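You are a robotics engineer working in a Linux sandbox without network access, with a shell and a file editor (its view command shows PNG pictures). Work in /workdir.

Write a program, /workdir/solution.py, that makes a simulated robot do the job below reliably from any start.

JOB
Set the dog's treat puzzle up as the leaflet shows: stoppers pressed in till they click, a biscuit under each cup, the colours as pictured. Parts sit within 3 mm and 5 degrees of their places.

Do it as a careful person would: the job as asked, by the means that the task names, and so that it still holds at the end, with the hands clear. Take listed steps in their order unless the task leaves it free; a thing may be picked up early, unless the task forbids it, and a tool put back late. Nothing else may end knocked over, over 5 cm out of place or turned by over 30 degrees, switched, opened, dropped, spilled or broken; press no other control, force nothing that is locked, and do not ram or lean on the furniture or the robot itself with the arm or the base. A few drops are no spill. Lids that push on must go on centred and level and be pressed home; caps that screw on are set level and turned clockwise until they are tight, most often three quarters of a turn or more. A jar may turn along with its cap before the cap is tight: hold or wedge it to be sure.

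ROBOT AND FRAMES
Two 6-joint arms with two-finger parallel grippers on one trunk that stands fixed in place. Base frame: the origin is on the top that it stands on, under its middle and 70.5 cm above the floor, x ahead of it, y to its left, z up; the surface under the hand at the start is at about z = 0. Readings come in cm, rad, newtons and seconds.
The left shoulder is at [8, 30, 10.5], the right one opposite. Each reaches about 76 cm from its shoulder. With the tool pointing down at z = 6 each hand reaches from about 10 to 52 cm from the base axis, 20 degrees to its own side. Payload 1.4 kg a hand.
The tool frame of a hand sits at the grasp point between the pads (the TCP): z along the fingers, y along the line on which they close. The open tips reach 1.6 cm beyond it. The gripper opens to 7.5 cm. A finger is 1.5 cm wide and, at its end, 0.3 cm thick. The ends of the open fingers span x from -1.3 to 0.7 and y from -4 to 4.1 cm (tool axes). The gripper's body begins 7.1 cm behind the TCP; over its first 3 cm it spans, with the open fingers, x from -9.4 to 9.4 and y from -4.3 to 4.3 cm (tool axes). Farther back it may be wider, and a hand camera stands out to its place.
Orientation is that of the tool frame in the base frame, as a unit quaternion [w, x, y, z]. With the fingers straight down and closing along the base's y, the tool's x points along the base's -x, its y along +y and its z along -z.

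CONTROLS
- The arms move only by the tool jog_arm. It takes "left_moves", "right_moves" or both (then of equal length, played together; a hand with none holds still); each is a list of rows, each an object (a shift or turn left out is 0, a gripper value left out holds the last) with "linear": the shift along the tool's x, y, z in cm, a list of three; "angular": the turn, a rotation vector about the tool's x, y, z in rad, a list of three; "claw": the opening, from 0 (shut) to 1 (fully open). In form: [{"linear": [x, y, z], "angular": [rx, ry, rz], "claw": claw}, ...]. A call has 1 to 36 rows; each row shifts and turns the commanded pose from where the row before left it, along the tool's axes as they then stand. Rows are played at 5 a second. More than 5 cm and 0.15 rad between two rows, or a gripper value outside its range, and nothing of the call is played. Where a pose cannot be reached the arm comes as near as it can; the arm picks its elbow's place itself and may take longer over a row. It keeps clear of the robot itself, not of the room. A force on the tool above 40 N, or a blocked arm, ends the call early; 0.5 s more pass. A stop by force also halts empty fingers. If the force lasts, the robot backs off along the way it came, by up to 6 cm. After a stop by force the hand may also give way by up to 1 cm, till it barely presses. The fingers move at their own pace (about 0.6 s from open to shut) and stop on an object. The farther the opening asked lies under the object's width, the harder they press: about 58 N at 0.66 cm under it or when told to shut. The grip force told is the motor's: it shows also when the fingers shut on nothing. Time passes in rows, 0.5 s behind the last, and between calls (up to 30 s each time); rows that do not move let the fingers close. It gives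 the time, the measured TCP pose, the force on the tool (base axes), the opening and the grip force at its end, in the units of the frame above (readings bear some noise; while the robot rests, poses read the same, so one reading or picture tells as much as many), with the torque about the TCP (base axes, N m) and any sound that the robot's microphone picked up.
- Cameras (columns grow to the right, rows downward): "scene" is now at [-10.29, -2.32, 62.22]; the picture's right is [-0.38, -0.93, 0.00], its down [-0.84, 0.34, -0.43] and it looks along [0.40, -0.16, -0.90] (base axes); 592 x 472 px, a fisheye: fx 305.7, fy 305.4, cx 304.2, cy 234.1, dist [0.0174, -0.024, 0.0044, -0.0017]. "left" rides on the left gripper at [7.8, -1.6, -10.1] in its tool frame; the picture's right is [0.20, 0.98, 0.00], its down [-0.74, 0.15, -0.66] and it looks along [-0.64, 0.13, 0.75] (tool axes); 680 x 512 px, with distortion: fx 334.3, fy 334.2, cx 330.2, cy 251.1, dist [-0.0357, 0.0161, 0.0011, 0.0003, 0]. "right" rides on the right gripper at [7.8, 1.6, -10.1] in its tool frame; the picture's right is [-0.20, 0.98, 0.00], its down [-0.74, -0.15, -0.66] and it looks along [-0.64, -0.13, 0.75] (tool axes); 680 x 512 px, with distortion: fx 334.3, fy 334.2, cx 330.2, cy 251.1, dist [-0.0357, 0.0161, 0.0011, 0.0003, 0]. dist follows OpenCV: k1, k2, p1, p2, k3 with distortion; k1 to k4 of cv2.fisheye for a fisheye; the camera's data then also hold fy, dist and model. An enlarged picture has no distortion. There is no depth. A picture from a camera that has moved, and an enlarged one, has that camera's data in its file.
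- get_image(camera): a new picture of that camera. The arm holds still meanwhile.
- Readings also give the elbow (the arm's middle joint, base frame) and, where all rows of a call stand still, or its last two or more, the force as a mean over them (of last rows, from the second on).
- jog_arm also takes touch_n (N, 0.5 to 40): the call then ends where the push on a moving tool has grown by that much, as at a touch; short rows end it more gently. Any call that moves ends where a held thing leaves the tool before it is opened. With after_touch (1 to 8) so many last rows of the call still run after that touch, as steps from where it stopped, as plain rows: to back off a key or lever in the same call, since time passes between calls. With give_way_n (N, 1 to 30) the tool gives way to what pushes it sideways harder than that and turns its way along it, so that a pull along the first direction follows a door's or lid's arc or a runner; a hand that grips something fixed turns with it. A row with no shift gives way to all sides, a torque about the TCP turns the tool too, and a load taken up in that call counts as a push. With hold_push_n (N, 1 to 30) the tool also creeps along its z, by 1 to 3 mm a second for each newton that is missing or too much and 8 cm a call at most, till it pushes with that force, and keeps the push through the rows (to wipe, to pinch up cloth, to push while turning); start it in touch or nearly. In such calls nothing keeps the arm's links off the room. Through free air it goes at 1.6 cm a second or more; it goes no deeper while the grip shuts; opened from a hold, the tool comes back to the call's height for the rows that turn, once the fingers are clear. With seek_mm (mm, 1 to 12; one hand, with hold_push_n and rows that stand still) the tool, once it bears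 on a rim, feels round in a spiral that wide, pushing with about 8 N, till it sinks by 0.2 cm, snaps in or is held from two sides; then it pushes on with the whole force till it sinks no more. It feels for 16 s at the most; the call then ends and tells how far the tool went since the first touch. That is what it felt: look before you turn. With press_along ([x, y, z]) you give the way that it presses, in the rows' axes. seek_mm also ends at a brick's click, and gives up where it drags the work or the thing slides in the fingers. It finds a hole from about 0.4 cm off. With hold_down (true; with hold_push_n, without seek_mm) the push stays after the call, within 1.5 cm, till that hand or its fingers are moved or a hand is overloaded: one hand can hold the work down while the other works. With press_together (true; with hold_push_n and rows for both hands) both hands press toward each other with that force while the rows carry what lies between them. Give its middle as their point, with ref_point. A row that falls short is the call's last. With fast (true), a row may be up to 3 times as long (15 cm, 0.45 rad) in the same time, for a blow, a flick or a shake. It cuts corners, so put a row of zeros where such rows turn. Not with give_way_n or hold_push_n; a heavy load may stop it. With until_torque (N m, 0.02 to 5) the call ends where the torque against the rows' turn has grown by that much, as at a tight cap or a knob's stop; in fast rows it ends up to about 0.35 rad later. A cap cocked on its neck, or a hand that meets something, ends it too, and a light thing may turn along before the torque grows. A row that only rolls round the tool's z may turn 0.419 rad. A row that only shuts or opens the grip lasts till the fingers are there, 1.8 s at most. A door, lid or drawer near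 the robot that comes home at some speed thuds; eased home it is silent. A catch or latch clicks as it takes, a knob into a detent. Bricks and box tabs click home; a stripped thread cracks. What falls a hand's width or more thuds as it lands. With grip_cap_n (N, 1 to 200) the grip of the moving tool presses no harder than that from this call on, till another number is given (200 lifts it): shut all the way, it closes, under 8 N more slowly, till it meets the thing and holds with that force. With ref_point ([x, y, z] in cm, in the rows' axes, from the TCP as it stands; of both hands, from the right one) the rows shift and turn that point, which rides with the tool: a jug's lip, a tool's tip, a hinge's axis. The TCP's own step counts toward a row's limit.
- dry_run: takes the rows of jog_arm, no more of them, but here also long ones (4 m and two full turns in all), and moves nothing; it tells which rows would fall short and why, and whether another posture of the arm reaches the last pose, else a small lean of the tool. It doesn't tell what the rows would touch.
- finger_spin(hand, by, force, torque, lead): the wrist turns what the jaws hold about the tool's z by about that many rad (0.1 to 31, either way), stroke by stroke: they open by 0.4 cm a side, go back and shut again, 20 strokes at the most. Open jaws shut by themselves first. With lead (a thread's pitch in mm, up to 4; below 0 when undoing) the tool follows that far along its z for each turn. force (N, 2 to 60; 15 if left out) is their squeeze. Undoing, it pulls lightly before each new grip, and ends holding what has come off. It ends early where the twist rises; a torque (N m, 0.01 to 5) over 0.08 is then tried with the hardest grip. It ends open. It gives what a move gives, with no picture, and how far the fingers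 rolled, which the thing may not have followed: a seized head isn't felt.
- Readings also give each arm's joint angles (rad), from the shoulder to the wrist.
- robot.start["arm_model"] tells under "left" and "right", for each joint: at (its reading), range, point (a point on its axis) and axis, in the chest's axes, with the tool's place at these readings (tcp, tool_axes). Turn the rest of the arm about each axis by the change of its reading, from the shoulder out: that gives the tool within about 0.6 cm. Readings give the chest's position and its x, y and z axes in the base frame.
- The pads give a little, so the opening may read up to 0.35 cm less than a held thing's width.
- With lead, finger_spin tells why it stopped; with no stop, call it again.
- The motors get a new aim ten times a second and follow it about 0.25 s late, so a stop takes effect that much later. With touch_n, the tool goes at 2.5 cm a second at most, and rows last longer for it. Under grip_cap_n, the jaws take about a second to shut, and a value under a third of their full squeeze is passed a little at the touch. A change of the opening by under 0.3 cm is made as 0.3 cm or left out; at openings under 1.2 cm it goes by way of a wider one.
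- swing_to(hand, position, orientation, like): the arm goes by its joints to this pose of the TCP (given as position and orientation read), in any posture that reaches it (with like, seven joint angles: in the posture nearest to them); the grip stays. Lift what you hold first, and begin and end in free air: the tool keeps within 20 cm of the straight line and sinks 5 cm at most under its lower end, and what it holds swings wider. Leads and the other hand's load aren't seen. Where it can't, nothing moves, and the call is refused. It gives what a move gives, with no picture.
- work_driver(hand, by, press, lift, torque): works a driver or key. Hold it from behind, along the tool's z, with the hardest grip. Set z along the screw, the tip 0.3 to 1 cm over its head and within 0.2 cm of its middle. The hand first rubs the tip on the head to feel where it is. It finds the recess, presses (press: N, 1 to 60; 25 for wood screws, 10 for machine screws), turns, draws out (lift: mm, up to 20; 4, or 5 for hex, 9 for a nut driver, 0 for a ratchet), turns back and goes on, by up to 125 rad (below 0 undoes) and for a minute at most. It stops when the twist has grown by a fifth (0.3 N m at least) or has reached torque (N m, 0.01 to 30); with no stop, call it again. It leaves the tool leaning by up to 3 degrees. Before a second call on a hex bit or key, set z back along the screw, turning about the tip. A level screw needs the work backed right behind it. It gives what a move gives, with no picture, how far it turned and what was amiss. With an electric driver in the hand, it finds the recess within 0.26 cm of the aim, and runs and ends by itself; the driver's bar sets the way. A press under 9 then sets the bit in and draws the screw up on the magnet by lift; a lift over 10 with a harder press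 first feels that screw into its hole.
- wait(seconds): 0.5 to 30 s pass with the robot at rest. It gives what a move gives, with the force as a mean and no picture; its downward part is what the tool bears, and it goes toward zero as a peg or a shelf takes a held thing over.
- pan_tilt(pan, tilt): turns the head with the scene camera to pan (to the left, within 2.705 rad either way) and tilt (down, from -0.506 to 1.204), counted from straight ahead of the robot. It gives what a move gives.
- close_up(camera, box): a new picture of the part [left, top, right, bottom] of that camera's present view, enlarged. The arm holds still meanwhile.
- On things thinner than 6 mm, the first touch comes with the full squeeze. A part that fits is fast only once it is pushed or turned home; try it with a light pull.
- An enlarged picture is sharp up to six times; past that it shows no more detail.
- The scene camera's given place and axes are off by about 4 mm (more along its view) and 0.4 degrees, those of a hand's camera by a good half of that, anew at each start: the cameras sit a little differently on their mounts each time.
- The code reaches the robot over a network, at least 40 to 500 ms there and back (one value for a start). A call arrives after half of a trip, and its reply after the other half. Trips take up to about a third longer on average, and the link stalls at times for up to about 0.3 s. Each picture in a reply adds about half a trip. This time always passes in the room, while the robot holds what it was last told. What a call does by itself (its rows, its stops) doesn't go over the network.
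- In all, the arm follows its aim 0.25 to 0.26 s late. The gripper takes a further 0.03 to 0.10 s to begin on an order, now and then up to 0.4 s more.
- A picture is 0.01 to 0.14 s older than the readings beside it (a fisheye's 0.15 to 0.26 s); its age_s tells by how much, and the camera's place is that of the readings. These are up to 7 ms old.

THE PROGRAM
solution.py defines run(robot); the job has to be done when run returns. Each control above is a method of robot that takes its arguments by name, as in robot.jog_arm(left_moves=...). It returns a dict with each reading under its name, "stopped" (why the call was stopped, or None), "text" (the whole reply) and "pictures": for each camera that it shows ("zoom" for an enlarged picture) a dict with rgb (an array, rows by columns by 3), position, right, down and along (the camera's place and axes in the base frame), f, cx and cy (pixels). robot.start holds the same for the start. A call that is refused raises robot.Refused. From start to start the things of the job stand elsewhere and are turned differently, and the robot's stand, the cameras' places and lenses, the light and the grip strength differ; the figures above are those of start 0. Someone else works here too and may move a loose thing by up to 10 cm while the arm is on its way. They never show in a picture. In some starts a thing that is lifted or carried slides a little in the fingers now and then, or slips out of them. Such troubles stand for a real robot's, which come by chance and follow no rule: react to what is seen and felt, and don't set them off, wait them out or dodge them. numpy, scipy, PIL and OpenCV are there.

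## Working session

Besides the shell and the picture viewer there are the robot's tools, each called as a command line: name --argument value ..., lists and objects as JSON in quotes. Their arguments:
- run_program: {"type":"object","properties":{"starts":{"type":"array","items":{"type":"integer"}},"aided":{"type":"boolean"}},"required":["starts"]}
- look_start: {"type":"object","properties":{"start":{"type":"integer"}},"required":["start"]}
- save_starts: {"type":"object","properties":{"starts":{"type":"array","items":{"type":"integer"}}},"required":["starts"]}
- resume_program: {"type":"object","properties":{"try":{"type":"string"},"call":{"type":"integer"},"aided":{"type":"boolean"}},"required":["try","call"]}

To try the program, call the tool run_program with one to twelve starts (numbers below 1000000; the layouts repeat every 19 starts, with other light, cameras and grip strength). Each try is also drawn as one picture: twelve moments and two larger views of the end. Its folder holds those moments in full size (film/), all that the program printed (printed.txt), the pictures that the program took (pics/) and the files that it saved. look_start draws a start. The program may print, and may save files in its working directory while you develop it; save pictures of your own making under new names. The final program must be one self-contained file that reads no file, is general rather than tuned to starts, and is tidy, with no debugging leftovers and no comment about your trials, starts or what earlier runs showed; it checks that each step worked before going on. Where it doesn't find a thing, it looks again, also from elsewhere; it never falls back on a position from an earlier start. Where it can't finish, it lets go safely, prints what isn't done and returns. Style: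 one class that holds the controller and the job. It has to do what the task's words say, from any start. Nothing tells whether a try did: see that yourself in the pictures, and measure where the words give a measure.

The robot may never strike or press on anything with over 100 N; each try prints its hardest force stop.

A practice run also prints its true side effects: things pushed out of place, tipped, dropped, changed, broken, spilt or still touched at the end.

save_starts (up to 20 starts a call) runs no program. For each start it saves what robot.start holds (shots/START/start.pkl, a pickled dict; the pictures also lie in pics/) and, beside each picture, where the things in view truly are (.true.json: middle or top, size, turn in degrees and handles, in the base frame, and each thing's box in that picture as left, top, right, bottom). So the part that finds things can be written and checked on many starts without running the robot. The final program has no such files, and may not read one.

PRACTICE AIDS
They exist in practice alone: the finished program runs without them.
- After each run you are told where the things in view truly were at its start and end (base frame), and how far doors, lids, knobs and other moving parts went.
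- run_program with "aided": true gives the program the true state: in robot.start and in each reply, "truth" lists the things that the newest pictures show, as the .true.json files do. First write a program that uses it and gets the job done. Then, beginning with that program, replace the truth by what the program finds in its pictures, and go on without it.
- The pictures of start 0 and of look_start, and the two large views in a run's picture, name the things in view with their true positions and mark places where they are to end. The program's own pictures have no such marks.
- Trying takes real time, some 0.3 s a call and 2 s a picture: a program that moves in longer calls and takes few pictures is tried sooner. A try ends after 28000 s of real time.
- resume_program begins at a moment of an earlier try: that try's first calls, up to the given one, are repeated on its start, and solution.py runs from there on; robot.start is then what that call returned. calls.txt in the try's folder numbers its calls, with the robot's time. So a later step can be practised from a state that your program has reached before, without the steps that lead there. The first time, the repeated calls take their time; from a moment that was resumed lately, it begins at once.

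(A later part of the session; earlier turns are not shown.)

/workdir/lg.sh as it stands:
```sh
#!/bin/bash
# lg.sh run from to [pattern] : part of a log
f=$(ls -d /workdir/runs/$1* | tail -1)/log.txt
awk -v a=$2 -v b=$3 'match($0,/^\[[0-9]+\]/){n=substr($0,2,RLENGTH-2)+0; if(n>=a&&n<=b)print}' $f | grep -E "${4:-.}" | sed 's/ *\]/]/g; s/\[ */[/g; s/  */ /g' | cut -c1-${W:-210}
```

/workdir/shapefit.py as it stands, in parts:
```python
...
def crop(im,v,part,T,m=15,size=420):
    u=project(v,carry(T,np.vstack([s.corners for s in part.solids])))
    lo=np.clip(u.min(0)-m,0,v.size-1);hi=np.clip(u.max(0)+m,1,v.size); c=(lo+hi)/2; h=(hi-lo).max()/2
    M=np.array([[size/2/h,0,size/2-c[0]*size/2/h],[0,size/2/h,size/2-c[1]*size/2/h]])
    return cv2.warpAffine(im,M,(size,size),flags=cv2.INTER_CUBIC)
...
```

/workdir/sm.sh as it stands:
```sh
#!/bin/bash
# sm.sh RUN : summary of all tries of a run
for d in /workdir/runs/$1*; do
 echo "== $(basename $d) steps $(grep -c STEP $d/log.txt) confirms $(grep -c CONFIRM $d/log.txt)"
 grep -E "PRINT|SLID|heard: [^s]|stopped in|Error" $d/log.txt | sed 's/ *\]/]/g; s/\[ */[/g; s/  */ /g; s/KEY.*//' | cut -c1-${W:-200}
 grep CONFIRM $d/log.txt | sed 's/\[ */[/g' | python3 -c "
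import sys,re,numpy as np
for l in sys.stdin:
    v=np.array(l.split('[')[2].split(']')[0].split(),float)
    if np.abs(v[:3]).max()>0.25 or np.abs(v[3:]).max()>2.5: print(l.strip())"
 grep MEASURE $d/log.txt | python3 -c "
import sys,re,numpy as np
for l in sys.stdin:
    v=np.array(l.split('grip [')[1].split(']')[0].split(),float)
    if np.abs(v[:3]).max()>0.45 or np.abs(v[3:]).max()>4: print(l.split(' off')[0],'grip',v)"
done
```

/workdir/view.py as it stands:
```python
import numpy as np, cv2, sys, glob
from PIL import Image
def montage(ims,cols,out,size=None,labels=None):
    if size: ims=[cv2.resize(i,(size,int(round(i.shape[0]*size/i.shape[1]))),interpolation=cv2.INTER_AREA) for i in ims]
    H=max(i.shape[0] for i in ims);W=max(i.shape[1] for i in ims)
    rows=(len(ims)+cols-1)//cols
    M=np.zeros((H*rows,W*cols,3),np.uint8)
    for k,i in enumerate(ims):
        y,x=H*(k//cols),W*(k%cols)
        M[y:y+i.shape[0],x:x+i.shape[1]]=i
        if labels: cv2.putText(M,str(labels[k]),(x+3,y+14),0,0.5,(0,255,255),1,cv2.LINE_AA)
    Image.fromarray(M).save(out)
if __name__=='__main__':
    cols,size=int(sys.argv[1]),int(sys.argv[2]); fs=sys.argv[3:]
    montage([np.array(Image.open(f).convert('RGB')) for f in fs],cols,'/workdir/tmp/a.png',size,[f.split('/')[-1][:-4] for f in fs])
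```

run_program --starts '[6,8,12,13,14,15,16,17]'

```text
start 6: the program ran to its end; ended at 781 s after 396 calls; force stops 0; side effects: none; picture: runs/043_start6/film.png
truly, at the start (base frame, cm): puzzle board middle [28.8, -9.2, 1.2], turned -88.0 degrees; puzzle upright middle [36.9, -32.7, 7.6], turned -91.0 degrees; puzzle upright middle [36.9, -40.2, 7.6], turned -90.0 degrees; puzzle upright middle [36.9, -47.7, 7.6], turned -90.0 degrees; treat bottle middle [26.9, -34.0, 4.7], turned -90.0 degrees; treat bottle middle [26.9, -46.4, 4.7], turned -90.0 degrees; dog biscuit middle [23.3, 36.5, 1.3], turned -86.0 degrees; hiding cup middle [35.4, 28.2, 3.3], turned -86.0 degrees; dog biscuit middle [23.7, 30.3, 1.3], turned -86.0 degrees; hiding cup middle [35.9, 19.9, 3.3], turned -86.0 degrees; dog biscuit middle [24.1, 24.1, 1.3], turned -86.0 degrees; hiding cup middle [34.9, 36.5, 3.3], turned -86.0 degrees; bottle stopper middle [22.9, 16.4, 1.4], turned -86.0 degrees; bottle stopper middle [30.3, 14.4, 1.4], turned -86.0 degrees; treat tray middle [29.6, 25.3, 0.6], turned -86.0 degrees; treat puzzle leaflet middle [54.0, 20.0, 13.3], turned -90.0 degrees
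truly, at the end (base frame, cm): puzzle board middle [28.8, -9.2, 1.2], turned -88.0 degrees; puzzle upright middle [33.4, -0.6, 8.0], turned -88.0 degrees; puzzle upright middle [33.8, -8.9, 8.0], turned -87.0 degrees; puzzle upright middle [34.1, -17.3, 8.0], turned -87.0 degrees; treat bottle middle [33.6, -4.8, 10.8], turned 93.0 degrees; treat bottle middle [33.9, -13.2, 10.8], turned 92.0 degrees; hiding cup middle [23.4, -1.1, 4.7], turned -159.0 degrees; hiding cup middle [23.8, -9.4, 4.7], turned -140.0 degrees; hiding cup middle [24.2, -17.6, 4.7], turned -172.0 degrees; bottle stopper middle [33.9, -13.2, 15.3], turned -83.0 degrees; bottle stopper middle [33.6, -4.8, 15.3], turned -82.0 degrees; coffee mill middle [29.0, -72.0, 8.3], turned -90.0 degrees; coffee mill drawer middle [26.8, -72.0, 3.2], slid to 0.0 (shut 0.0, open 7.5); coffee mill crank middle [29.0, -78.7, 19.8], turned to 0.0 degrees (shut 0.0, open 360.0); upright tray middle [31.7, -40.2, 1.0], turned -90.0 degrees; coffee pad middle [40.0, -62.5, 1.8], turned 0.0 degrees
truly, parts that move: coffee mill drawer slides from 0 (shut) to 75 (open) mm: 0 at the start, 0 to 0 on the way, 0 at the end; coffee mill crank turns from 0 (shut) to 360 (open) degrees: 0 at the start, 0 to 0 on the way, 0 at the end
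Setback: the bottle has slipped out of the fingers
calls 396 real 1166 s, cpu 169 s

start 8: the program ran to its end; ended at 665 s after 225 calls; force stops 0; side effects: none; picture: runs/043_start8/film.png
truly, at the start (base frame, cm): puzzle board middle [30.8, -9.7, 1.2], turned -89.0 degrees; puzzle upright middle [35.6, -33.3, 7.6], turned -87.0 degrees; puzzle upright middle [35.9, -40.8, 7.6], turned -87.0 degrees; puzzle upright middle [36.3, -48.3, 7.6], turned -87.0 degrees; treat bottle middle [25.6, -35.1, 4.7], turned -87.0 degrees; treat bottle middle [26.2, -47.5, 4.7], turned -87.0 degrees; dog biscuit middle [23.8, 36.0, 1.3], turned -87.0 degrees; hiding cup middle [35.8, 27.6, 3.3], turned -87.0 degrees; dog biscuit middle [24.2, 29.8, 1.3], turned -87.0 degrees; hiding cup middle [36.3, 19.3, 3.3], turned -87.0 degrees; dog biscuit middle [24.5, 23.6, 1.3], turned -87.0 degrees; hiding cup middle [35.4, 35.9, 3.3], turned -87.0 degrees; bottle stopper middle [23.3, 15.9, 1.4], turned -87.0 degrees; bottle stopper middle [30.6, 13.8, 1.4], turned -87.0 degrees; treat tray middle [30.0, 24.8, 0.6], turned -87.0 degrees; upright tray middle [30.7, -41.1, 1.0], turned -87.0 degrees
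truly, at the end (base frame, cm): puzzle board middle [30.8, -9.7, 1.2], turned -89.0 degrees; puzzle upright middle [35.7, -1.3, 8.0], turned -89.0 degrees; puzzle upright middle [35.9, -9.6, 8.0], turned -89.0 degrees; puzzle upright middle [35.9, -17.8, 8.0], turned -89.0 degrees; treat bottle middle [35.8, -5.4, 10.8], turned 91.0 degrees; treat bottle middle [17.4, -47.5, 2.8], turned -87.0 degrees; dog biscuit middle [23.8, 36.0, 1.3], turned -87.0 degrees; hiding cup middle [35.8, 27.6, 3.3], turned -87.0 degrees; dog biscuit middle [24.2, 29.8, 1.3], turned -87.0 degrees; hiding cup middle [36.3, 19.3, 3.3], turned -87.0 degrees; dog biscuit middle [24.5, 23.6, 1.3], turned -87.0 degrees; hiding cup middle [35.4, 35.9, 3.3], turned -87.0 degrees; bottle stopper middle [23.3, 15.9, 1.4], turned -87.0 degrees; bottle stopper middle [30.6, 13.8, 1.4], turned -87.0 degrees; treat tray middle [30.0, 24.8, 0.6], turned -87.0 degrees; upright tray middle [30.7, -41.1, 1.0], turned -87.0 degrees
truly, parts that move: coffee mill drawer slides from 0 (shut) to 75 (open) mm: 0 at the start, 0 to 0 on the way, 0 at the end
Setback: the bottle has slipped out of the fingers
Setback: no bottle is to be seen
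Setback: no bottle is to be seen
Setback: no bottle is to be seen
Setback: no bottle is to be seen
  ~~~~~~~~~~~~~~^^^^^^^^^^^^
  File "solution.py", line 1303, in fit_in
    raise RuntimeError(f"the {kind.name} could not be put in its place")
RuntimeError: the bottle could not be put in its place

calls 225 real 964 s, cpu 207 s

start 12: the program ran to its end; ended at 379 s after 106 calls; force stops 0; side effects: none; picture: runs/043_start12/film.png
truly, at the start (base frame, cm): puzzle board middle [31.2, -7.9, 1.2], turned -91.0 degrees; puzzle upright middle [35.3, -34.7, 7.6], turned -87.0 degrees; puzzle upright middle [35.7, -42.2, 7.6], turned -87.0 degrees; puzzle upright middle [36.1, -49.7, 7.6], turned -87.0 degrees; treat bottle middle [25.4, -36.5, 4.7], turned -87.0 degrees; treat bottle middle [26.1, -48.9, 4.7], turned -87.0 degrees; dog biscuit middle [24.6, 35.2, 1.3], turned -92.0 degrees; hiding cup middle [35.8, 25.8, 3.3], turned -92.0 degrees; dog biscuit middle [24.4, 29.0, 1.3], turned -92.0 degrees; hiding cup middle [35.5, 17.5, 3.3], turned -92.0 degrees; dog biscuit middle [24.2, 22.8, 1.3], turned -92.0 degrees; hiding cup middle [36.1, 34.1, 3.3], turned -92.0 degrees; bottle stopper middle [22.3, 15.2, 1.4], turned -92.0 degrees; bottle stopper middle [29.4, 12.5, 1.4], turned -92.0 degrees; treat tray middle [29.7, 23.5, 0.6], turned -92.0 degrees; treat puzzle leaflet middle [54.0, 18.0, 13.3], turned -90.0 degrees
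truly, at the end (base frame, cm): puzzle board middle [31.2, -7.9, 1.2], turned -91.0 degrees; puzzle upright middle [35.3, -34.7, 7.6], turned -87.0 degrees; puzzle upright middle [35.7, -42.2, 7.6], turned -87.0 degrees; puzzle upright middle [36.1, -49.7, 7.6], turned -87.0 degrees; treat bottle middle [25.4, -36.5, 4.7], turned -87.0 degrees; treat bottle middle [26.1, -48.9, 4.7], turned -87.0 degrees; dog biscuit middle [24.6, 35.2, 1.3], turned -92.0 degrees; hiding cup middle [35.8, 25.8, 3.3], turned -92.0 degrees; dog biscuit middle [24.4, 29.0, 1.3], turned -92.0 degrees; hiding cup middle [35.5, 17.5, 3.3], turned -92.0 degrees; dog biscuit middle [24.2, 22.8, 1.3], turned -92.0 degrees; hiding cup middle [36.1, 34.1, 3.3], turned -92.0 degrees; bottle stopper middle [22.3, 15.2, 1.4], turned -92.0 degrees; bottle stopper middle [29.4, 12.5, 1.4], turned -92.0 degrees; upright tray middle [30.6, -42.5, 1.0], turned -87.0 degrees; coffee pad middle [40.0, -62.5, 1.8], turned 0.0 degrees
Setback: the upright is not where it was
Setback: the upright is not where it was
Setback: the upright is not where it was
Setback: the upright is not where it was
Setback: the upright is not where it was
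 ~~~~~~~~~~~~~~^^^^^^^^^^^^
  File "solution.py", line 1303, in fit_in
    raise RuntimeError(f"the {kind.name} could not be put in its place")
RuntimeError: the upright could not be put in its place

calls 106 real 630 s, cpu 181 s

start 13: the program ran to its end; ended at 735 s after 344 calls; force stops 0; side effects: none; picture: runs/043_start13/film.png
truly, at the start (base frame, cm): puzzle board middle [29.4, -9.0, 1.2], turned -81.0 degrees; puzzle upright middle [36.9, -32.7, 7.6], turned -90.0 degrees; puzzle upright middle [36.9, -40.2, 7.6], turned -90.0 degrees; puzzle upright middle [36.9, -47.7, 7.6], turned -90.0 degrees; treat bottle middle [26.9, -34.0, 4.7], turned -90.0 degrees; treat bottle middle [26.9, -46.4, 4.7], turned -90.0 degrees; dog biscuit middle [24.7, 37.3, 1.3], turned -87.0 degrees; hiding cup middle [36.6, 28.8, 3.3], turned -87.0 degrees; dog biscuit middle [25.0, 31.1, 1.3], turned -87.0 degrees; hiding cup middle [37.0, 20.6, 3.3], turned -87.0 degrees; dog biscuit middle [25.3, 24.9, 1.3], turned -87.0 degrees; hiding cup middle [36.2, 37.1, 3.3], turned -87.0 degrees; bottle stopper middle [24.0, 17.2, 1.4], turned -87.0 degrees; bottle stopper middle [31.3, 15.1, 1.4], turned -87.0 degrees; treat tray middle [30.7, 26.1, 0.6], turned -87.0 degrees; upright tray middle [31.7, -40.2, 1.0], turned -90.0 degrees
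truly, at the end (base frame, cm): puzzle board middle [29.4, -9.0, 1.2], turned -81.0 degrees; puzzle upright middle [33.0, 0.0, 8.0], turned -81.0 degrees; puzzle upright middle [34.3, -8.2, 8.0], turned -80.0 degrees; puzzle upright middle [35.7, -16.3, 8.0], turned -80.0 degrees; treat bottle middle [33.8, -4.1, 10.8], turned 99.0 degrees; treat bottle middle [35.0, -12.3, 10.8], turned 99.0 degrees; dog biscuit middle [24.7, 37.3, 1.3], turned -87.0 degrees; hiding cup middle [36.6, 28.8, 3.3], turned -87.0 degrees; dog biscuit middle [25.0, 31.1, 1.3], turned -87.0 degrees; hiding cup middle [37.0, 20.6, 3.3], turned -87.0 degrees; dog biscuit middle [25.3, 24.9, 1.3], turned -87.0 degrees; hiding cup middle [36.2, 37.1, 3.3], turned -87.0 degrees; bottle stopper middle [33.8, -4.1, 15.3], turned -138.0 degrees; treat tray middle [30.7, 26.1, 0.6], turned -87.0 degrees; coffee mill middle [29.0, -72.0, 8.3], turned -90.0 degrees; coffee mill drawer middle [26.8, -72.0, 3.2], slid to 0.0 (shut 0.0, open 7.5)
truly, parts that move: coffee mill drawer slides from 0 (shut) to 75 (open) mm: 0 at the start, 0 to 0 on the way, 0 at the end; coffee mill crank turns from 0 (shut) to 360 (open) degrees: 0 at the start, 0 to 0 on the way, 0 at the end
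Setback: the bottle is not where it was
Setback: the stopper has slipped out of the fingers
Setback: no stopper is to be seen
Setback: no stopper is to be seen
Setback: no stopper is to be seen
Setback: no stopper is to be seen
Setback: no stopper is to be seen
 ~~~~~~~~~~~~~~^^^^^^^^^^^^
  File "solution.py", line 1303, in fit_in
    raise RuntimeError(f"the {kind.name} could not be put in its place")
RuntimeError: the stopper could not be put in its place

calls 344 real 1014 s, cpu 159 s

start 14: the program ran to its end; ended at 774 s after 384 calls; force stops 0; side effects: none; picture: runs/043_start14/film.png
truly, at the start (base frame, cm): puzzle board middle [28.8, -9.4, 1.2], turned -87.0 degrees; puzzle upright middle [36.0, -34.6, 7.6], turned -88.0 degrees; puzzle upright middle [36.2, -42.1, 7.6], turned -88.0 degrees; puzzle upright middle [36.4, -49.6, 7.6], turned -88.0 degrees; treat bottle middle [26.0, -36.2, 4.7], turned -88.0 degrees; treat bottle middle [26.4, -48.7, 4.7], turned -88.0 degrees; dog biscuit middle [24.9, 33.8, 1.3], turned -90.0 degrees; hiding cup middle [36.3, 24.7, 3.3], turned -90.0 degrees; dog biscuit middle [24.9, 27.6, 1.3], turned -90.0 degrees; hiding cup middle [36.3, 16.4, 3.3], turned -90.0 degrees; dog biscuit middle [24.8, 21.4, 1.3], turned -90.0 degrees; hiding cup middle [36.4, 33.0, 3.3], turned -90.0 degrees; bottle stopper middle [23.1, 13.8, 1.4], turned -90.0 degrees; bottle stopper middle [30.2, 11.3, 1.4], turned -90.0 degrees; treat tray middle [30.3, 22.3, 0.6], turned -90.0 degrees; treat puzzle leaflet middle [54.0, 18.0, 13.3], turned -90.0 degrees
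truly, at the end (base frame, cm): puzzle board middle [28.8, -9.4, 1.2], turned -87.0 degrees; puzzle upright middle [33.4, -0.9, 8.0], turned -87.0 degrees; puzzle upright middle [33.8, -9.2, 8.0], turned -87.0 degrees; puzzle upright middle [34.2, -17.5, 8.0], turned -87.0 degrees; treat bottle middle [33.7, -4.9, 10.8], turned 93.0 degrees; treat bottle middle [34.1, -13.3, 10.8], turned 93.0 degrees; hiding cup middle [23.3, -1.4, 4.7], turned -148.0 degrees; hiding cup middle [23.7, -9.6, 4.7], turned -148.0 degrees; hiding cup middle [24.2, -18.0, 4.7], turned -163.0 degrees; bottle stopper middle [34.1, -13.3, 15.3], turned -88.0 degrees; bottle stopper middle [33.7, -4.9, 15.3], turned -87.0 degrees; coffee mill middle [29.0, -72.0, 8.3], turned -90.0 degrees; coffee mill drawer middle [26.8, -72.0, 3.2], slid to 0.0 (shut 0.0, open 7.5); upright tray middle [31.0, -42.3, 1.0], turned -88.0 degrees; coffee mill crank middle [29.0, -78.7, 19.8], turned to 0.0 degrees (shut 0.0, open 360.0); coffee pad middle [40.0, -62.5, 1.8], turned 0.0 degrees
truly, parts that move: coffee mill drawer slides from 0 (shut) to 75 (open) mm: 0 at the start, 0 to 0 on the way, 0 at the end; coffee mill crank turns from 0 (shut) to 360 (open) degrees: 0 at the start, 0 to 0 on the way, 0 at the end
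calls 384 real 1138 s, cpu 157 s

start 15: the program ran to its end; ended at 744 s after 369 calls; force stops 0; side effects: none; picture: runs/043_start15/film.png
truly, at the start (base frame, cm): puzzle board middle [31.5, -10.5, 1.2], turned -91.0 degrees; puzzle upright middle [35.4, -33.5, 7.6], turned -87.0 degrees; puzzle upright middle [35.7, -41.0, 7.6], turned -87.0 degrees; puzzle upright middle [36.1, -48.5, 7.6], turned -87.0 degrees; treat bottle middle [25.4, -35.3, 4.7], turned -87.0 degrees; dog biscuit middle [25.8, 36.1, 1.3], turned -92.0 degrees; hiding cup middle [37.0, 26.7, 3.3], turned -92.0 degrees; dog biscuit middle [25.6, 29.9, 1.3], turned -92.0 degrees; hiding cup middle [36.8, 18.4, 3.3], turned -92.0 degrees; dog biscuit middle [25.4, 23.7, 1.3], turned -92.0 degrees; hiding cup middle [37.3, 35.0, 3.3], turned -92.0 degrees; bottle stopper middle [23.5, 16.1, 1.4], turned -92.0 degrees; bottle stopper middle [30.6, 13.4, 1.4], turned -92.0 degrees; treat tray middle [31.0, 24.4, 0.6], turned -92.0 degrees; upright tray middle [30.5, -41.2, 1.0], turned -87.0 degrees; treat puzzle leaflet middle [54.0, 18.0, 13.3], turned -90.0 degrees
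truly, at the end (base frame, cm): puzzle board middle [31.5, -10.5, 1.2], turned -91.0 degrees; puzzle upright middle [36.6, -2.3, 8.0], turned -91.0 degrees; puzzle upright middle [36.5, -10.6, 8.0], turned -91.0 degrees; puzzle upright middle [36.4, -18.9, 8.0], turned -91.0 degrees; treat bottle middle [36.6, -6.3, 10.8], turned 89.0 degrees; treat bottle middle [36.4, -14.7, 10.8], turned 89.0 degrees; hiding cup middle [26.5, -2.1, 4.7], turned -171.0 degrees; hiding cup middle [26.5, -10.4, 4.7], turned -153.0 degrees; hiding cup middle [26.3, -18.7, 4.7], turned 177.0 degrees; bottle stopper middle [36.5, -14.7, 15.3], turned -75.0 degrees; bottle stopper middle [36.6, -6.3, 15.3], turned -92.0 degrees; upright tray middle [30.5, -41.2, 1.0], turned -87.0 degrees; coffee mill middle [29.0, -72.0, 8.3], turned -90.0 degrees; coffee mill drawer middle [26.8, -72.0, 3.2], slid to 0.0 (shut 0.0, open 7.5); coffee mill crank middle [29.0, -78.7, 19.8], turned to 0.0 degrees (shut 0.0, open 360.0); coffee pad middle [40.0, -62.5, 1.8], turned 0.0 degrees
truly, parts that move: coffee mill drawer slides from 0 (shut) to 75 (open) mm: 0 at the start, 0 to 0 on the way, 0 at the end; coffee mill crank turns from 0 (shut) to 360 (open) degrees: 0 at the start, 0 to 0 on the way, 0 at the end
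calls 369 real 1092 s, cpu 155 s

start 16: the program ran to its end; ended at 771 s after 357 calls; force stops 0; side effects: none; picture: runs/043_start16/film.png
truly, at the start (base frame, cm): puzzle board middle [29.6, -13.5, 1.2], turned -87.0 degrees; puzzle upright middle [35.8, -37.1, 7.6], turned -87.0 degrees; puzzle upright middle [36.1, -44.6, 7.6], turned -87.0 degrees; puzzle upright middle [36.5, -52.1, 7.6], turned -87.0 degrees; treat bottle middle [25.9, -38.8, 4.7], turned -87.0 degrees; treat bottle middle [26.4, -51.3, 4.7], turned -87.0 degrees; dog biscuit middle [25.3, 30.1, 1.3], turned -93.0 degrees; hiding cup middle [36.3, 20.4, 3.3], turned -93.0 degrees; dog biscuit middle [25.0, 23.9, 1.3], turned -93.0 degrees; hiding cup middle [35.8, 12.1, 3.3], turned -93.0 degrees; dog biscuit middle [24.6, 17.7, 1.3], turned -93.0 degrees; hiding cup middle [36.8, 28.7, 3.3], turned -93.0 degrees; bottle stopper middle [22.4, 10.2, 1.4], turned -93.0 degrees; bottle stopper middle [29.5, 7.3, 1.4], turned -93.0 degrees; upright tray middle [30.9, -44.8, 1.0], turned -87.0 degrees; treat tray middle [30.1, 18.3, 0.6], turned -93.0 degrees
truly, at the end (base frame, cm): puzzle board middle [29.6, -13.5, 1.2], turned -87.0 degrees; puzzle upright middle [34.1, -4.9, 8.0], turned -87.0 degrees; puzzle upright middle [34.6, -13.2, 8.0], turned -87.0 degrees; puzzle upright middle [35.0, -21.5, 8.0], turned -87.0 degrees; treat bottle middle [34.4, -9.1, 10.8], turned 93.0 degrees; treat bottle middle [34.8, -17.4, 10.8], turned 93.0 degrees; hiding cup middle [24.1, -5.4, 4.7], turned -150.0 degrees; hiding cup middle [24.6, -13.8, 4.7], turned -135.0 degrees; dog biscuit middle [25.0, -21.9, 2.4], turned -105.0 degrees; hiding cup middle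 [25.1, -22.0, 4.7], turned -165.0 degrees; bottle stopper middle [34.8, -17.4, 15.3], turned -71.0 degrees; bottle stopper middle [34.4, -9.1, 15.3], turned -120.0 degrees; upright tray middle [30.9, -44.8, 1.0], turned -87.0 degrees; coffee mill middle [29.0, -77.0, 8.3], turned -90.0 degrees; coffee mill drawer middle [26.8, -77.0, 3.2], slid to 0.0 (shut 0.0, open 7.5); coffee mill crank middle [29.0, -83.7, 19.8], turned to 0.0 degrees (shut 0.0, open 360.0)
truly, parts that move: coffee mill drawer slides from 0 (shut) to 75 (open) mm: 0 at the start, 0 to 0 on the way, 0 at the end; coffee mill crank turns from 0 (shut) to 360 (open) degrees: 0 at the start, 0 to 0 on the way, 0 at the end
calls 357 real 1099 s, cpu 152 s

start 17: the program ran to its end; ended at 973 s after 403 calls; force stops 0; side effects: none; picture: runs/043_start17/film.png
truly, at the start (base frame, cm): puzzle board middle [22.7, -3.2, 1.2], turned -98.0 degrees; puzzle upright middle [31.9, -27.7, 7.6], turned -90.0 degrees; puzzle upright middle [31.9, -35.2, 7.6], turned -90.0 degrees; puzzle upright middle [31.9, -42.7, 7.6], turned -90.0 degrees; treat bottle middle [21.9, -29.0, 4.7], turned -90.0 degrees; hiding cup middle [31.0, 30.4, 3.3], turned -93.0 degrees; dog biscuit middle [19.7, 33.8, 1.3], turned -93.0 degrees; hiding cup middle [30.5, 22.1, 3.3], turned -93.0 degrees; dog biscuit middle [19.3, 27.7, 1.3], turned -93.0 degrees; hiding cup middle [31.5, 38.7, 3.3], turned -93.0 degrees; bottle stopper middle [17.2, 20.2, 1.4], turned -93.0 degrees; bottle stopper middle [24.2, 17.2, 1.4], turned -93.0 degrees; treat puzzle leaflet middle [49.0, 23.0, 13.3], turned -90.0 degrees; upright tray middle [26.7, -35.2, 1.0], turned -90.0 degrees; treat tray middle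 [24.9, 28.2, 0.6], turned -93.0 degrees; coffee pad middle [35.0, -57.5, 1.8], turned 0.0 degrees
truly, at the end (base frame, cm): puzzle board middle [22.7, -3.2, 1.2], turned -98.0 degrees; puzzle upright middle [28.8, 4.3, 8.0], turned -98.0 degrees; puzzle upright middle [27.7, -3.9, 8.0], turned -98.0 degrees; puzzle upright middle [26.5, -12.1, 8.0], turned -98.0 degrees; treat bottle middle [28.3, 0.3, 10.8], turned -98.0 degrees; treat bottle middle [27.1, -7.9, 10.8], turned 82.0 degrees; dog biscuit middle [17.7, -2.3, 2.4], turned 94.0 degrees; hiding cup middle [31.0, 30.4, 3.3], turned -93.0 degrees; dog biscuit middle [16.6, 24.5, 1.3], turned -94.0 degrees; hiding cup middle [30.5, 22.1, 3.3], turned -93.0 degrees; dog biscuit middle [16.7, -10.7, 2.4], turned -72.0 degrees; hiding cup middle [31.5, 38.7, 3.3], turned -93.0 degrees; bottle stopper middle [27.1, -7.9, 15.3], turned -100.0 degrees; bottle stopper middle [28.2, 0.3, 15.3], turned -100.0 degrees; treat tray middle [24.9, 28.2, 0.6], turned -93.0 degrees; treat puzzle leaflet middle [49.0, 23.0, 13.3], turned -90.0 degrees
truly, parts that move: coffee mill crank turns from 0 (shut) to 360 (open) degrees: 0 at the start, 0 to 0 on the way, 0 at the end; coffee mill drawer slides from 0 (shut) to 75 (open) mm: 0 at the start, 0 to 0 on the way, 0 at the end
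Setback: the bottle is not where it was
Setback: the bottle is not where it was
Setback: the board is not where it was
Setback: no biscuit is to be seen
Setback: the right arm was stopped on its way
Setback: the right arm was stopped on its way
Setback: the right arm was stopped on its way
Setback: the right arm was stopped on its way
 ~~~~~~~~~~~~~~^^^^^^^^^^^^
  File "solution.py", line 1303, in fit_in
    raise RuntimeError(f"the {kind.name} could not be put in its place")
RuntimeError: the biscuit could not be put in its place

calls 403 real 1617 s, cpu 200 s
```

```bash
cd /workdir && W=150 ./sm.sh 043
```

```text
== 043_start12 steps 1 confirms 0
[42] PRINT Setback: the upright is not where it was
[57] PRINT Setback: the upright is not where it was
[72] PRINT Setback: the upright is not where it was
[87] PRINT Setback: the upright is not where it was
[106] PRINT Setback: the upright is not where it was
 raise RuntimeError(f"the {kind.name} could not be put in its place")
RuntimeError: the upright could not be put in its place
[106] PRINT ~~~~~~~~~~~~~~^^^^^^^^^^^^
 raise RuntimeError(f"the {kind.name} could not be put in its place")
RuntimeError: the upright could not be put in its place
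[106] PRINT calls 106 real 630 s, cpu 181 s
== 043_start13 steps 7 confirms 6
[83] jog right 5 {'touch_n': 6} t 199.2 P [33.85, -7.38, 12.87] F [1.2, -0.3, -0.9] gap 1.52 49.9 stopped in row 5 (right hand): the force on the tool
[135] jog right 8 {'touch_n': 6} t 296.0 P [33.43, -2.99, 17.17] F [1.3, -0.1, -0.7] gap 4.11 23.2 stopped in row 7 (right hand): the force on the too
[142] jog right 8 {'touch_n': 6} t 305.0 P [33.47, -3.09, 17.17] F [-1.1, -1.5, -1.8] gap 4.11 23.1 stopped in row 7 (right hand): the force on the to
[200] PRINT Setback: the bottle is not where it was
[202] jog left 36 {} t 430.5 P [14.06, 52.9, 23.38] F [0.7, 0.3, 1.6] gap 0.0 36.2 heard: thud stopped in row 36 (left hand): the held thing left the 
[202] PRINT Setback: the stopper has slipped out of the fingers
[203] jog left 3 {} t 431.9 P [14.11, 52.88, 23.37] F [0.7, 0.7, 0.4] gap 1.0 0.1 heard: thud, thud 
[252] PRINT Setback: no stopper is to be seen
[275] PRINT Setback: no stopper is to be seen
[298] PRINT Setback: no stopper is to be seen
[321] PRINT Setback: no stopper is to be seen
[344] PRINT Setback: no stopper is to be seen
 raise RuntimeError(f"the {kind.name} could not be put in its place")
RuntimeError: the stopper could not be put in its place
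[344] PRINT ~~~~~~~~~~~~~~^^^^^^^^^^^^
 raise RuntimeError(f"the {kind.name} could not be put in its place")
RuntimeError: the stopper could not be put in its place
[344] PRINT calls 344 real 1014 s, cpu 159 s
== 043_start14 steps 13 confirms 13
[58] jog right 5 {'touch_n': 6} t 167.5 P [33.24, -1.13, 12.33] F [-1.5, -0.5, -1.2] gap 1.52 58.8 stopped in row 5 (right hand): the force on the too
[109] jog right 5 {'touch_n': 6} t 265.6 P [34.09, -17.63, 12.21] F [-0.6, 0.1, -0.5] gap 1.52 58.6 stopped in row 5 (right hand): the force on the to
[140] jog right 9 {'touch_n': 6} t 325.1 P [33.91, -4.97, 16.45] F [0.1, 0.1, -0.3] gap 4.1 22.4 stopped in row 9 (right hand): the force on the tool 
[384] PRINT calls 384 real 1138 s, cpu 157 s
== 043_start15 steps 13 confirms 13
[83] jog right 5 {'touch_n': 6} t 213.4 P [36.62, -11.36, 12.3] F [-1.6, 0.1, -1.0] gap 1.52 55.8 stopped in row 4 (right hand): the force on the tool
[91] jog right 5 {'touch_n': 6} t 222.8 P [36.36, -11.14, 12.16] F [-0.7, -1.1, -0.6] gap 1.52 56.0 stopped in row 4 (right hand): the force on the to
[369] PRINT calls 369 real 1092 s, cpu 155 s
[64] CONFIRM upright [-0.41  0.03  0.04 -0.17 -1.5  -1.16]
== 043_start16 steps 13 confirms 13
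[136] SLID bottle [0.04 0.03 -0.04] [0.16 0.23 -7.56]
[357] PRINT calls 357 real 1099 s, cpu 152 s
== 043_start17 steps 10 confirms 9
[79] SLID upright [0.11 -0.06 -2.53] [-0.17 -0.34 0.07]
[132] jog right 8 {'touch_n': 6} t 343.4 P [27.54, 1.29, 16.75] F [-0.7, -0.7, -0.8] gap 4.1 22.5 stopped in row 8 (right hand): the force on the tool
[178] PRINT Setback: the bottle is not where it was
[207] PRINT Setback: the bottle is not where it was
[294] PRINT Setback: the board is not where it was
[358] PRINT Setback: no biscuit is to be seen
[370] PRINT Setback: the right arm was stopped on its way
[381] PRINT Setback: the right arm was stopped on its way
[392] PRINT Setback: the right arm was stopped on its way
[403] PRINT Setback: the right arm was stopped on its way
 raise RuntimeError(f"the {kind.name} could not be put in its place")
RuntimeError: the biscuit could not be put in its place
[403] PRINT ~~~~~~~~~~~~~~^^^^^^^^^^^^
 raise RuntimeError(f"the {kind.name} could not be put in its place")
RuntimeError: the biscuit could not be put in its place
[403] PRINT calls 403 real 1617 s, cpu 200 s
[70] CONFIRM upright [0.26 -0.09 -0.12 -0.03 -0.46  0.52]
[134] MEASURE bottle grip [ 0.01  0.04  0.03 -1.06 -5.58 -4.05]
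[136] MEASURE bottle grip [-0.01  0.03  0.05 -0.93 -5.59 -3.79]
== 043_start6 steps 13 confirms 13
[110] jog right 3 {} t 254.2 P [26.82, -33.27, 11.03] F [0.9, 0.1, -0.3] gap 0.19 0.1 stopped in row 3 (right hand): the held thing left the tool; the
[110] PRINT Setback: the bottle has slipped out of the fingers
[142] jog right 8 {'touch_n': 6} t 336.4 P [33.63, -4.08, 16.69] F [0.4, -1.6, -0.7] gap 4.12 20.9 stopped in row 7 (right hand): the force on the too
[396] PRINT calls 396 real 1166 s, cpu 169 s
[57] CONFIRM upright [0.53 -0.   -0.24 -0.04 -0.79  0.58]
[81] CONFIRM upright [0.13  0.   -0.34  0.04 -1.37  0.17]
== 043_start8 steps 5 confirms 4
[45] SLID upright [-0.15 0.04 -1.83] [0.22 -0.29 0.46]
[138] jog right 36 {} t 356.1 P [26.13, -47.33, 23.62] F [-1.5, 0.1, -0.7] gap 2.53 0.1 stopped in row 7 (right hand): the held thing left the tool; t
[138] PRINT Setback: the bottle has slipped out of the fingers
[159] PRINT Setback: no bottle is to be seen
[181] PRINT Setback: no bottle is to be seen
[203] PRINT Setback: no bottle is to be seen
[225] PRINT Setback: no bottle is to be seen
 raise RuntimeError(f"the {kind.name} could not be put in its place")
RuntimeError: the bottle could not be put in its place
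[225] PRINT ~~~~~~~~~~~~~~^^^^^^^^^^^^
 raise RuntimeError(f"the {kind.name} could not be put in its place")
RuntimeError: the bottle could not be put in its place
[225] PRINT calls 225 real 964 s, cpu 207 s
[49] MEASURE upright grip [ 0.77 -0.05 -0.19  0.29  3.53  0.03]
[51] MEASURE upright grip [ 0.77 -0.05 -0.19  0.3   3.51  0.04]
```

```bash
cd /workdir && W=170 ./lg.sh 043_start12 10 44 "upright|PLAN|calib|PRINT"; python3 show.py 043_start12 3 520 12 39 42 2>&1 | tail -1
```

```text
[12] fit upright share 0.51 sight 1.00 col 0.82 at [35.52 -34.1 0.41] yaw -21.2 tilt 0.1 d [-0.22 0.31 0.01 0.07 -0.04 -1.17]
[12] fit upright share 0.54 sight 1.00 col 0.73 at [35.63 -42.19 0.41] yaw 2.6 tilt 0.2 d [-0.11 0.02 0.01 -0.02 -0.18 2.62]
[12] fit upright share 0.46 sight 1.00 col 0.81 at [37. -35.01 0.32] yaw -19.9 tilt 0.2 d [-0.69 0.57 -0.08 0.15 0.04 0.06]
[12] fit upright share 0.48 sight 1.00 col 0.82 at [34.31 -33.35 0.54] yaw -22.1 tilt 0.3 d [0.52 -0.5 0.14 0.21 0.21 -2.07]
[12] fit upright share 0.37 sight 1.00 col 0.78 at [34.48 -41.37 0.39] yaw -77.0 tilt 0.1 d [0.69 -0.33 -0.01 0.01 -0.11 3.01]
[12] fit upright share 0.36 sight 1.00 col 0.83 at [32.4 -32.27 0.41] yaw -40.0 tilt 0.0 d [0.56 -0.2 0.01 -0.02 -0.03 -0.01]
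[14] fit upright share 0.77 sight 0.24 col 0.00 at [35.85 -34.59 0.24] yaw -22.3 tilt 0.2 d [-0.28 0.21 -0.16 -0.04 -0.19 -2.31]
[14] fit upright share 0.53 sight 0.81 col 0.69 at [34.2 -33.33 0.66] yaw -22.7 tilt 0.3 d [0.41 -0.09 0.26 0.23 0.21 -2.74]
[21] calibrated left [0.48 0.39 0.09 2.28 0.79 -3.78] [0.53 -0.13 -0.04] [-0.05 0.04 -0.06]
[30] calibrated right [-0.59 -0.01 -0.65 0.17 -0.92 -1.95] [-0.71 0.18 -0.36] [0.21 0. 0.03]
[36] fit upright share 0.48 sight 1.00 col 0.90 at [36.07 -50.35 0.49] yaw 5.3 tilt 1.2 d [-0.06 0.05 0.09 -1.15 0.12 -4.72]
[36] fit upright share 0.59 sight 0.50 col 0.79 at [34.82 -34.87 0.01] yaw 3.5 tilt 1.1 d [1.03 -0.07 -0.39 -0.86 0.65 3.5]
[36] fit upright share 0.34 sight 1.00 col 0.93 at [37.89 -50.94 0.53] yaw -15.4 tilt 0.7 d [-0.58 0.24 0.13 -0.39 0.6 -5.41]
[36] fit upright share 0.48 sight 0.62 col 0.67 at [36.01 -35.22 0.15] yaw -4.7 tilt 0.9 d [-0.12 -0.03 -0.25 -0.87 0.19 5.35]
[36] fit upright share 0.52 sight 1.00 col 0.90 at [35.46 -49.87 0.27] yaw 3.0 tilt 1.0 d [0.89 -1.03 -0.13 -0.62 0.76 3.05]
[40] STEP upright [5. 8.3 0.9]
[40] PLAN upright [35.52 -34.1 0.41] right yaw -21 lean 22 0.4s
[42] fit upright share 0.54 sight 1.00 col 0.38 at [33.57 -33.58 1.16] yaw -24.8 tilt 1.3 d [-1.95 0.52 0.75 -1.23 -0.47 -3.63]
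[42] fit upright share 0.39 sight 0.86 col 0.61 at [35.62 -38.29 0.26] yaw -63.4 tilt 0.7 d [0. -0.38 -0.14 -0.59 0.43 -3.43]
[42] fit upright share 0.43 sight 0.75 col 0.85 at [37.9 -38.94 0.42] yaw -38.8 tilt 0.6 d [-0.05 -0.25 0.02 -0.5 0.35 1.18]
[42] fit upright share 0.63 sight 0.43 col 0.00 at [35.35 -42.74 0.31] yaw 15.1 tilt 0.7 d [0.13 0.24 -0.09 -0.52 0.45 -4.93]
[42] fit upright share 0.32 sight 0.85 col 0.84 at [32.38 -35.06 0.42] yaw -33.3 tilt 0.7 d [-0.12 -0.27 0.02 -0.61 0.32 -3.3]
[42] PRINT Setback: the upright is not where it was
KeyError: 39
```

```bash
cd /workdir && MIN=0.5 python3 show.py 043_start12 3 560 12 36 42 2>&1 | tail -1
```

```text
(no output)
```

View /workdir/tmp/a.png

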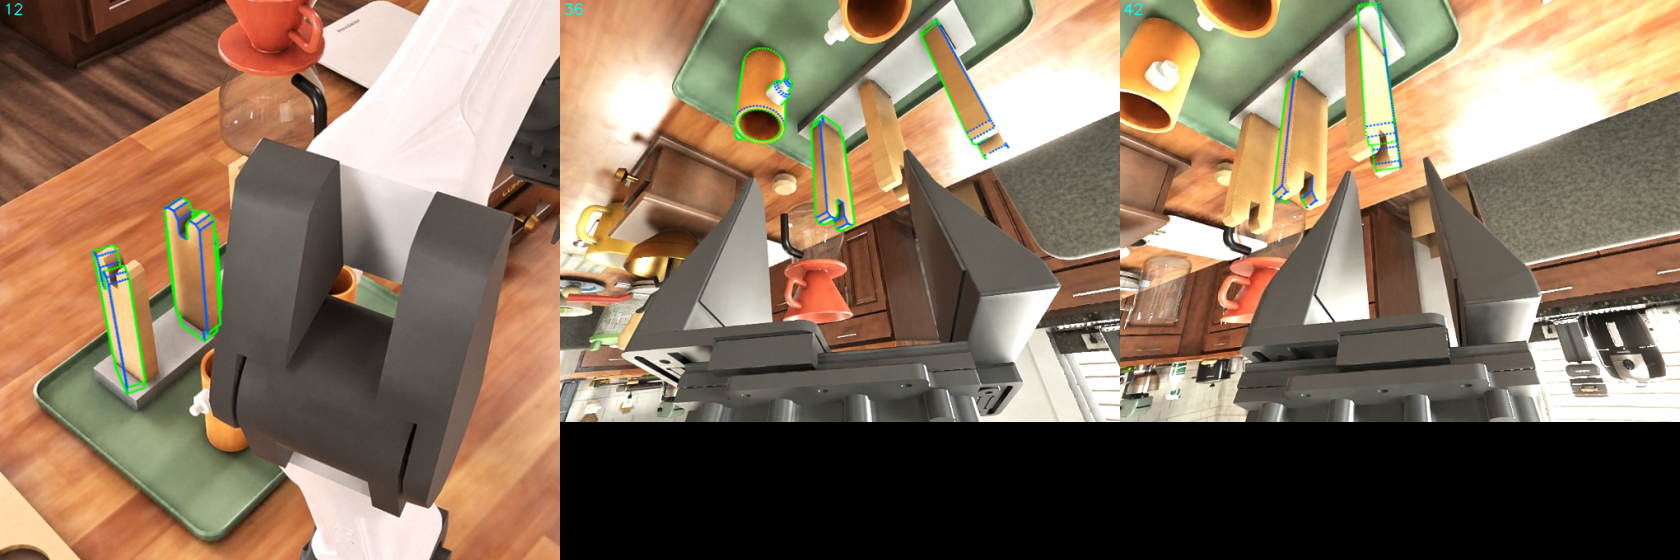

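```bash
cd /workdir && W=150 ./lg.sh 043_start13 196 202; W=150 ./lg.sh 043_start17 175 178 "fit|PRINT"; W=150 ./lg.sh 043_start17 272 294 "jog|PRINT|PLAN|board|MEAS"; W=260 ./lg.sh 043_start17 366 370 "jog|PRINT|PLAN"; python3 show.py 043_start13 1 560 200; cp tmp/a.png tmp/b.png; python3 show.py 043_start17 3 560 178 207 294; python3 -c "
from PIL import Image
a=Image.open('tmp/a.png');b=Image.open('tmp/b.png');c=Image.new('RGB',(1120,844));c.paste(b,(0,0));c.paste(a.crop((0,0,560,422)),(560,0));c.paste(a.crop((560,0,1680,422)),(0,422));c.save('tmp/a.png')"
```

```text
[196] fit stopper share 0.57 sight 0.91 col 0.98 at [33.82 -3.36 17.64] yaw -79.9 tilt 0.3 d [-0. 0.01 0. 0.02 -0. 0.]
[197] jog left 5 {} t 418.1 P [33.08, -4.58, 19.84] F [0.1, 0.2, 0.0] gap 4.16 49.3
[198] fit stopper share 0.58 sight 0.91 col 0.99 at [33.66 -3.97 17.11] yaw -81.2 tilt 0.2 d [-0.01 0.01 0.01 0.03 0.09 -0.]
[198] fit board share 0.62 sight 0.38 col 0.96 at [29.43 -8.99 -0.03] yaw 9.0 tilt 0.4 d [-0.1 -0.2 0.09 -0.1 0.54 -0.25]
[198] fit bottle share 0.47 sight 0.49 col 0.66 at [33.73 -3.91 13.11] yaw 8.6 tilt 0.9 d [-0.04 0.13 0.03 -0.56 -0.09 -0.38]
[198] MEASURE stopper off [-0.06 -0.08 2.8 0.66 -0.16 0.2] grip [0.08 -0.07 -0.18 0.22 0.61 -0.09]
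[198] OFFSET 0.11 2.80 [-0.06 -0.08 2.8 0.66 -0.16 0.2]
[199] jog left 1 {} t 420.2 P [33.1, -4.62, 18.26] F [2.6, -2.1, 1.8] gap 4.16 49.6
[200] fit stopper share 0.58 sight 0.91 col 0.99 at [33.65 -4.07 15.54] yaw -81.3 tilt 0.7 d [-0.01 0.02 0.01 0.05 0.03 0.]
[200] fit board share 0.59 sight 0.42 col 0.95 at [29.59 -8.92 0.05] yaw 9.3 tilt 0.4 d [0.07 -0.13 0.18 -0.19 0.46 0.01]
[200] fit bottle share 0.32 sight 0.35 col 0.67 at [33.87 -3.82 13.13] yaw 8.8 tilt 0.7 d [-0.02 0.11 -0.03 -0.06 0.34 -0.5]
[200] PRINT Setback: the bottle is not where it was
[201] jog left 3 {} t 422.9 P [33.17, -4.82, 22.85] F [-1.5, 2.5, -1.3] gap 4.16 49.9
[202] jog left 36 {} t 430.5 P [14.06, 52.9, 23.38] F [0.7, 0.3, 1.6] gap 0.0 36.2 heard: thud stopped in row 36 (left hand): the held thing left the 
[202] PRINT Setback: the stopper has slipped out of the fingers
[176] fit stopper share 0.50 sight 1.00 col 0.96 at [28.01 0.04 21.97] yaw 6.8 tilt 0.6 d [-0. -0.01 0. -0.04 0.02 0.]
[178] fit stopper share 0.52 sight 1.00 col 0.90 at [27.95 -0.41 16.87] yaw 6.8 tilt 0.5 d [-0. -0.01 0. -0.03 0.02 0.]
[178] fit board share 0.68 sight 0.21 col 0.00 at [22.71 -3.41 -0.04] yaw -8.0 tilt 0.4 d [0.16 0.09 0.07 0.16 -0.17 0.04]
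[178] fit bottle share 0.29 sight 0.44 col 0.26 at [28.18 -0.05 13.19] yaw -8.0 tilt 0.8 d [-0. 0.02 0.04 0.2 -0.41 0.01]
[178] PRINT Setback: the bottle is not where it was
[272] jog right 4 {} t 640.1 P [26.21, -7.55, 16.81] F [0.1, 0.7, 15.0] gap 4.18 45.6 heard: snap KEY:heard
[273] jog right 8 {} t 642.3 P [26.39, -7.38, 17.1] F [-0.8, -0.1, 0.0] gap 4.18 46.2
[274] jog right 3 {} t 643.6 P [26.35, -7.34, 17.09] F [-0.3, 0.0, 0.6] gap 5.09 0.1
[275] jog right 4 {} t 645.1 P [25.62, -9.11, 21.16] F [0.0, 1.2, -0.9] gap 5.09 0.1
[276] fit board share 0.62 sight 0.46 col 0.86 at [22.63 -3.56 -0.04] yaw -8.2 tilt 0.1 d [0.1 -0.17 -0.04 -0.03 -0.12 -0.23]
[276] PLAN biscuit [19.33 27.36 0.31] right yaw 75 lean 29 1.0s
[277] jog right 28 {} t 653.6 P [17.22, 26.31, 8.15] F [-0.2, 0.1, 0.0] gap 4.78 0.1
[279] jog right 1 {} t 654.8 P [17.07, 26.2, 7.78] F [0.6, -0.4, -1.4] gap 4.78 0.1
[280] jog right 2 {'touch_n': 12} t 656.8 P [17.34, 27.94, 5.52] F [-1.3, -4.1, -1.5] gap 4.78 0.1
[282] jog right 2 {'touch_n': 10} t 658.4 P [17.53, 28.73, 4.17] F [-0.8, -2.4, 0.1] gap 4.78 0.1
[283] jog right 1 {'touch_n': 10} t 659.2 P [17.53, 28.93, 3.63] F [-0.2, -1.8, 3.2] gap 4.78 0.0
[284] jog right 1 {'touch_n': 10} t 660.0 P [17.64, 28.87, 3.65] F [0.2, 1.9, 0.3] gap 4.78 0.0
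[285] jog right 7 {'grip_cap_n': 200} t 662.4 P [17.6, 28.72, 3.63] F [0.2, -0.3, -0.2] gap 2.88 0.3
[286] jog right 7 {'grip_cap_n': 200} t 664.8 P [17.6, 28.72, 3.63] F [0.5, -0.4, 0.3] gap 2.86 4.4
[287] jog right 3 {} t 666.0 P [17.67, 28.58, 5.92] F [0.1, 1.0, -0.1] gap 2.86 4.7
[289] jog right 29 {} t 673.6 P [16.3, -10.11, 28.38] F [-0.2, 0.6, -0.3] gap 2.86 4.3
[291] jog right 18 {} t 678.5 P [16.08, -10.37, 7.08] F [0.4, 1.0, 1.4] gap 2.86 4.4
[292] fit board share 0.43 sight 0.41 col 0.89 at [22.51 -3.13 0.05] yaw -8.2 tilt 0.2 d [-0.03 0.26 0.05 0.16 -0.16 -0.25]
[292] MEASURE biscuit off [0.13 -0.18 2.88 0.13 -0.07 0.74] grip [-0.04 -0.03 0.03 0.06 -0.33 -0.03]
[293] jog right 1 {} t 680.3 P [15.87, -10.26, 5.58] F [0.2, -0.1, 0.7] gap 2.86 4.5
[294] fit board share 0.41 sight 0.36 col 0.93 at [22.44 -3.09 0.07] yaw -8.2 tilt 0.3 d [-0.07 0.04 0.02 -0.13 -0.15 0.06]
[294] PRINT Setback: the board is not where it was
[366] PLAN biscuit [16.6 24.2 0.28] right yaw 60 lean 22 1.2s
[367] jog right 36 {} t 859.2 P [30.28, 11.09, 22.82] F [1.4, 2.1, 2.1] gap 4.85 0.1
[368] jog right 21 {} t 861.6 P [15.54, 19.99, 21.32] F [1.0, -0.6, 0.4] gap 4.85 0.0 right hand out of reach, approached as far as the arm can: row 9 (row 9: the arm would meet the other arm; short by 0.9 cm and 0.017 rad)
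[369] jog right 15 {} t 863.8 P [14.72, 19.44, 22.83] F [-0.2, -1.3, -0.6] gap 4.85 0.0 right hand out of reach, approached as far as the arm can: row 4 (row 4: the arm would meet the other arm; short by 0.6 cm and 0.0 rad)
[370] jog right 14 {} t 865.9 P [14.27, 19.37, 22.99] F [-0.6, -3.9, -2.7] gap 4.85 0.1 right hand out of reach, approached as far as the arm can: row 4 (row 4: the arm would meet the other arm; short by 2.7 cm and 0.035 rad)
[370] PRINT Setback: the right arm was stopped on its way
```

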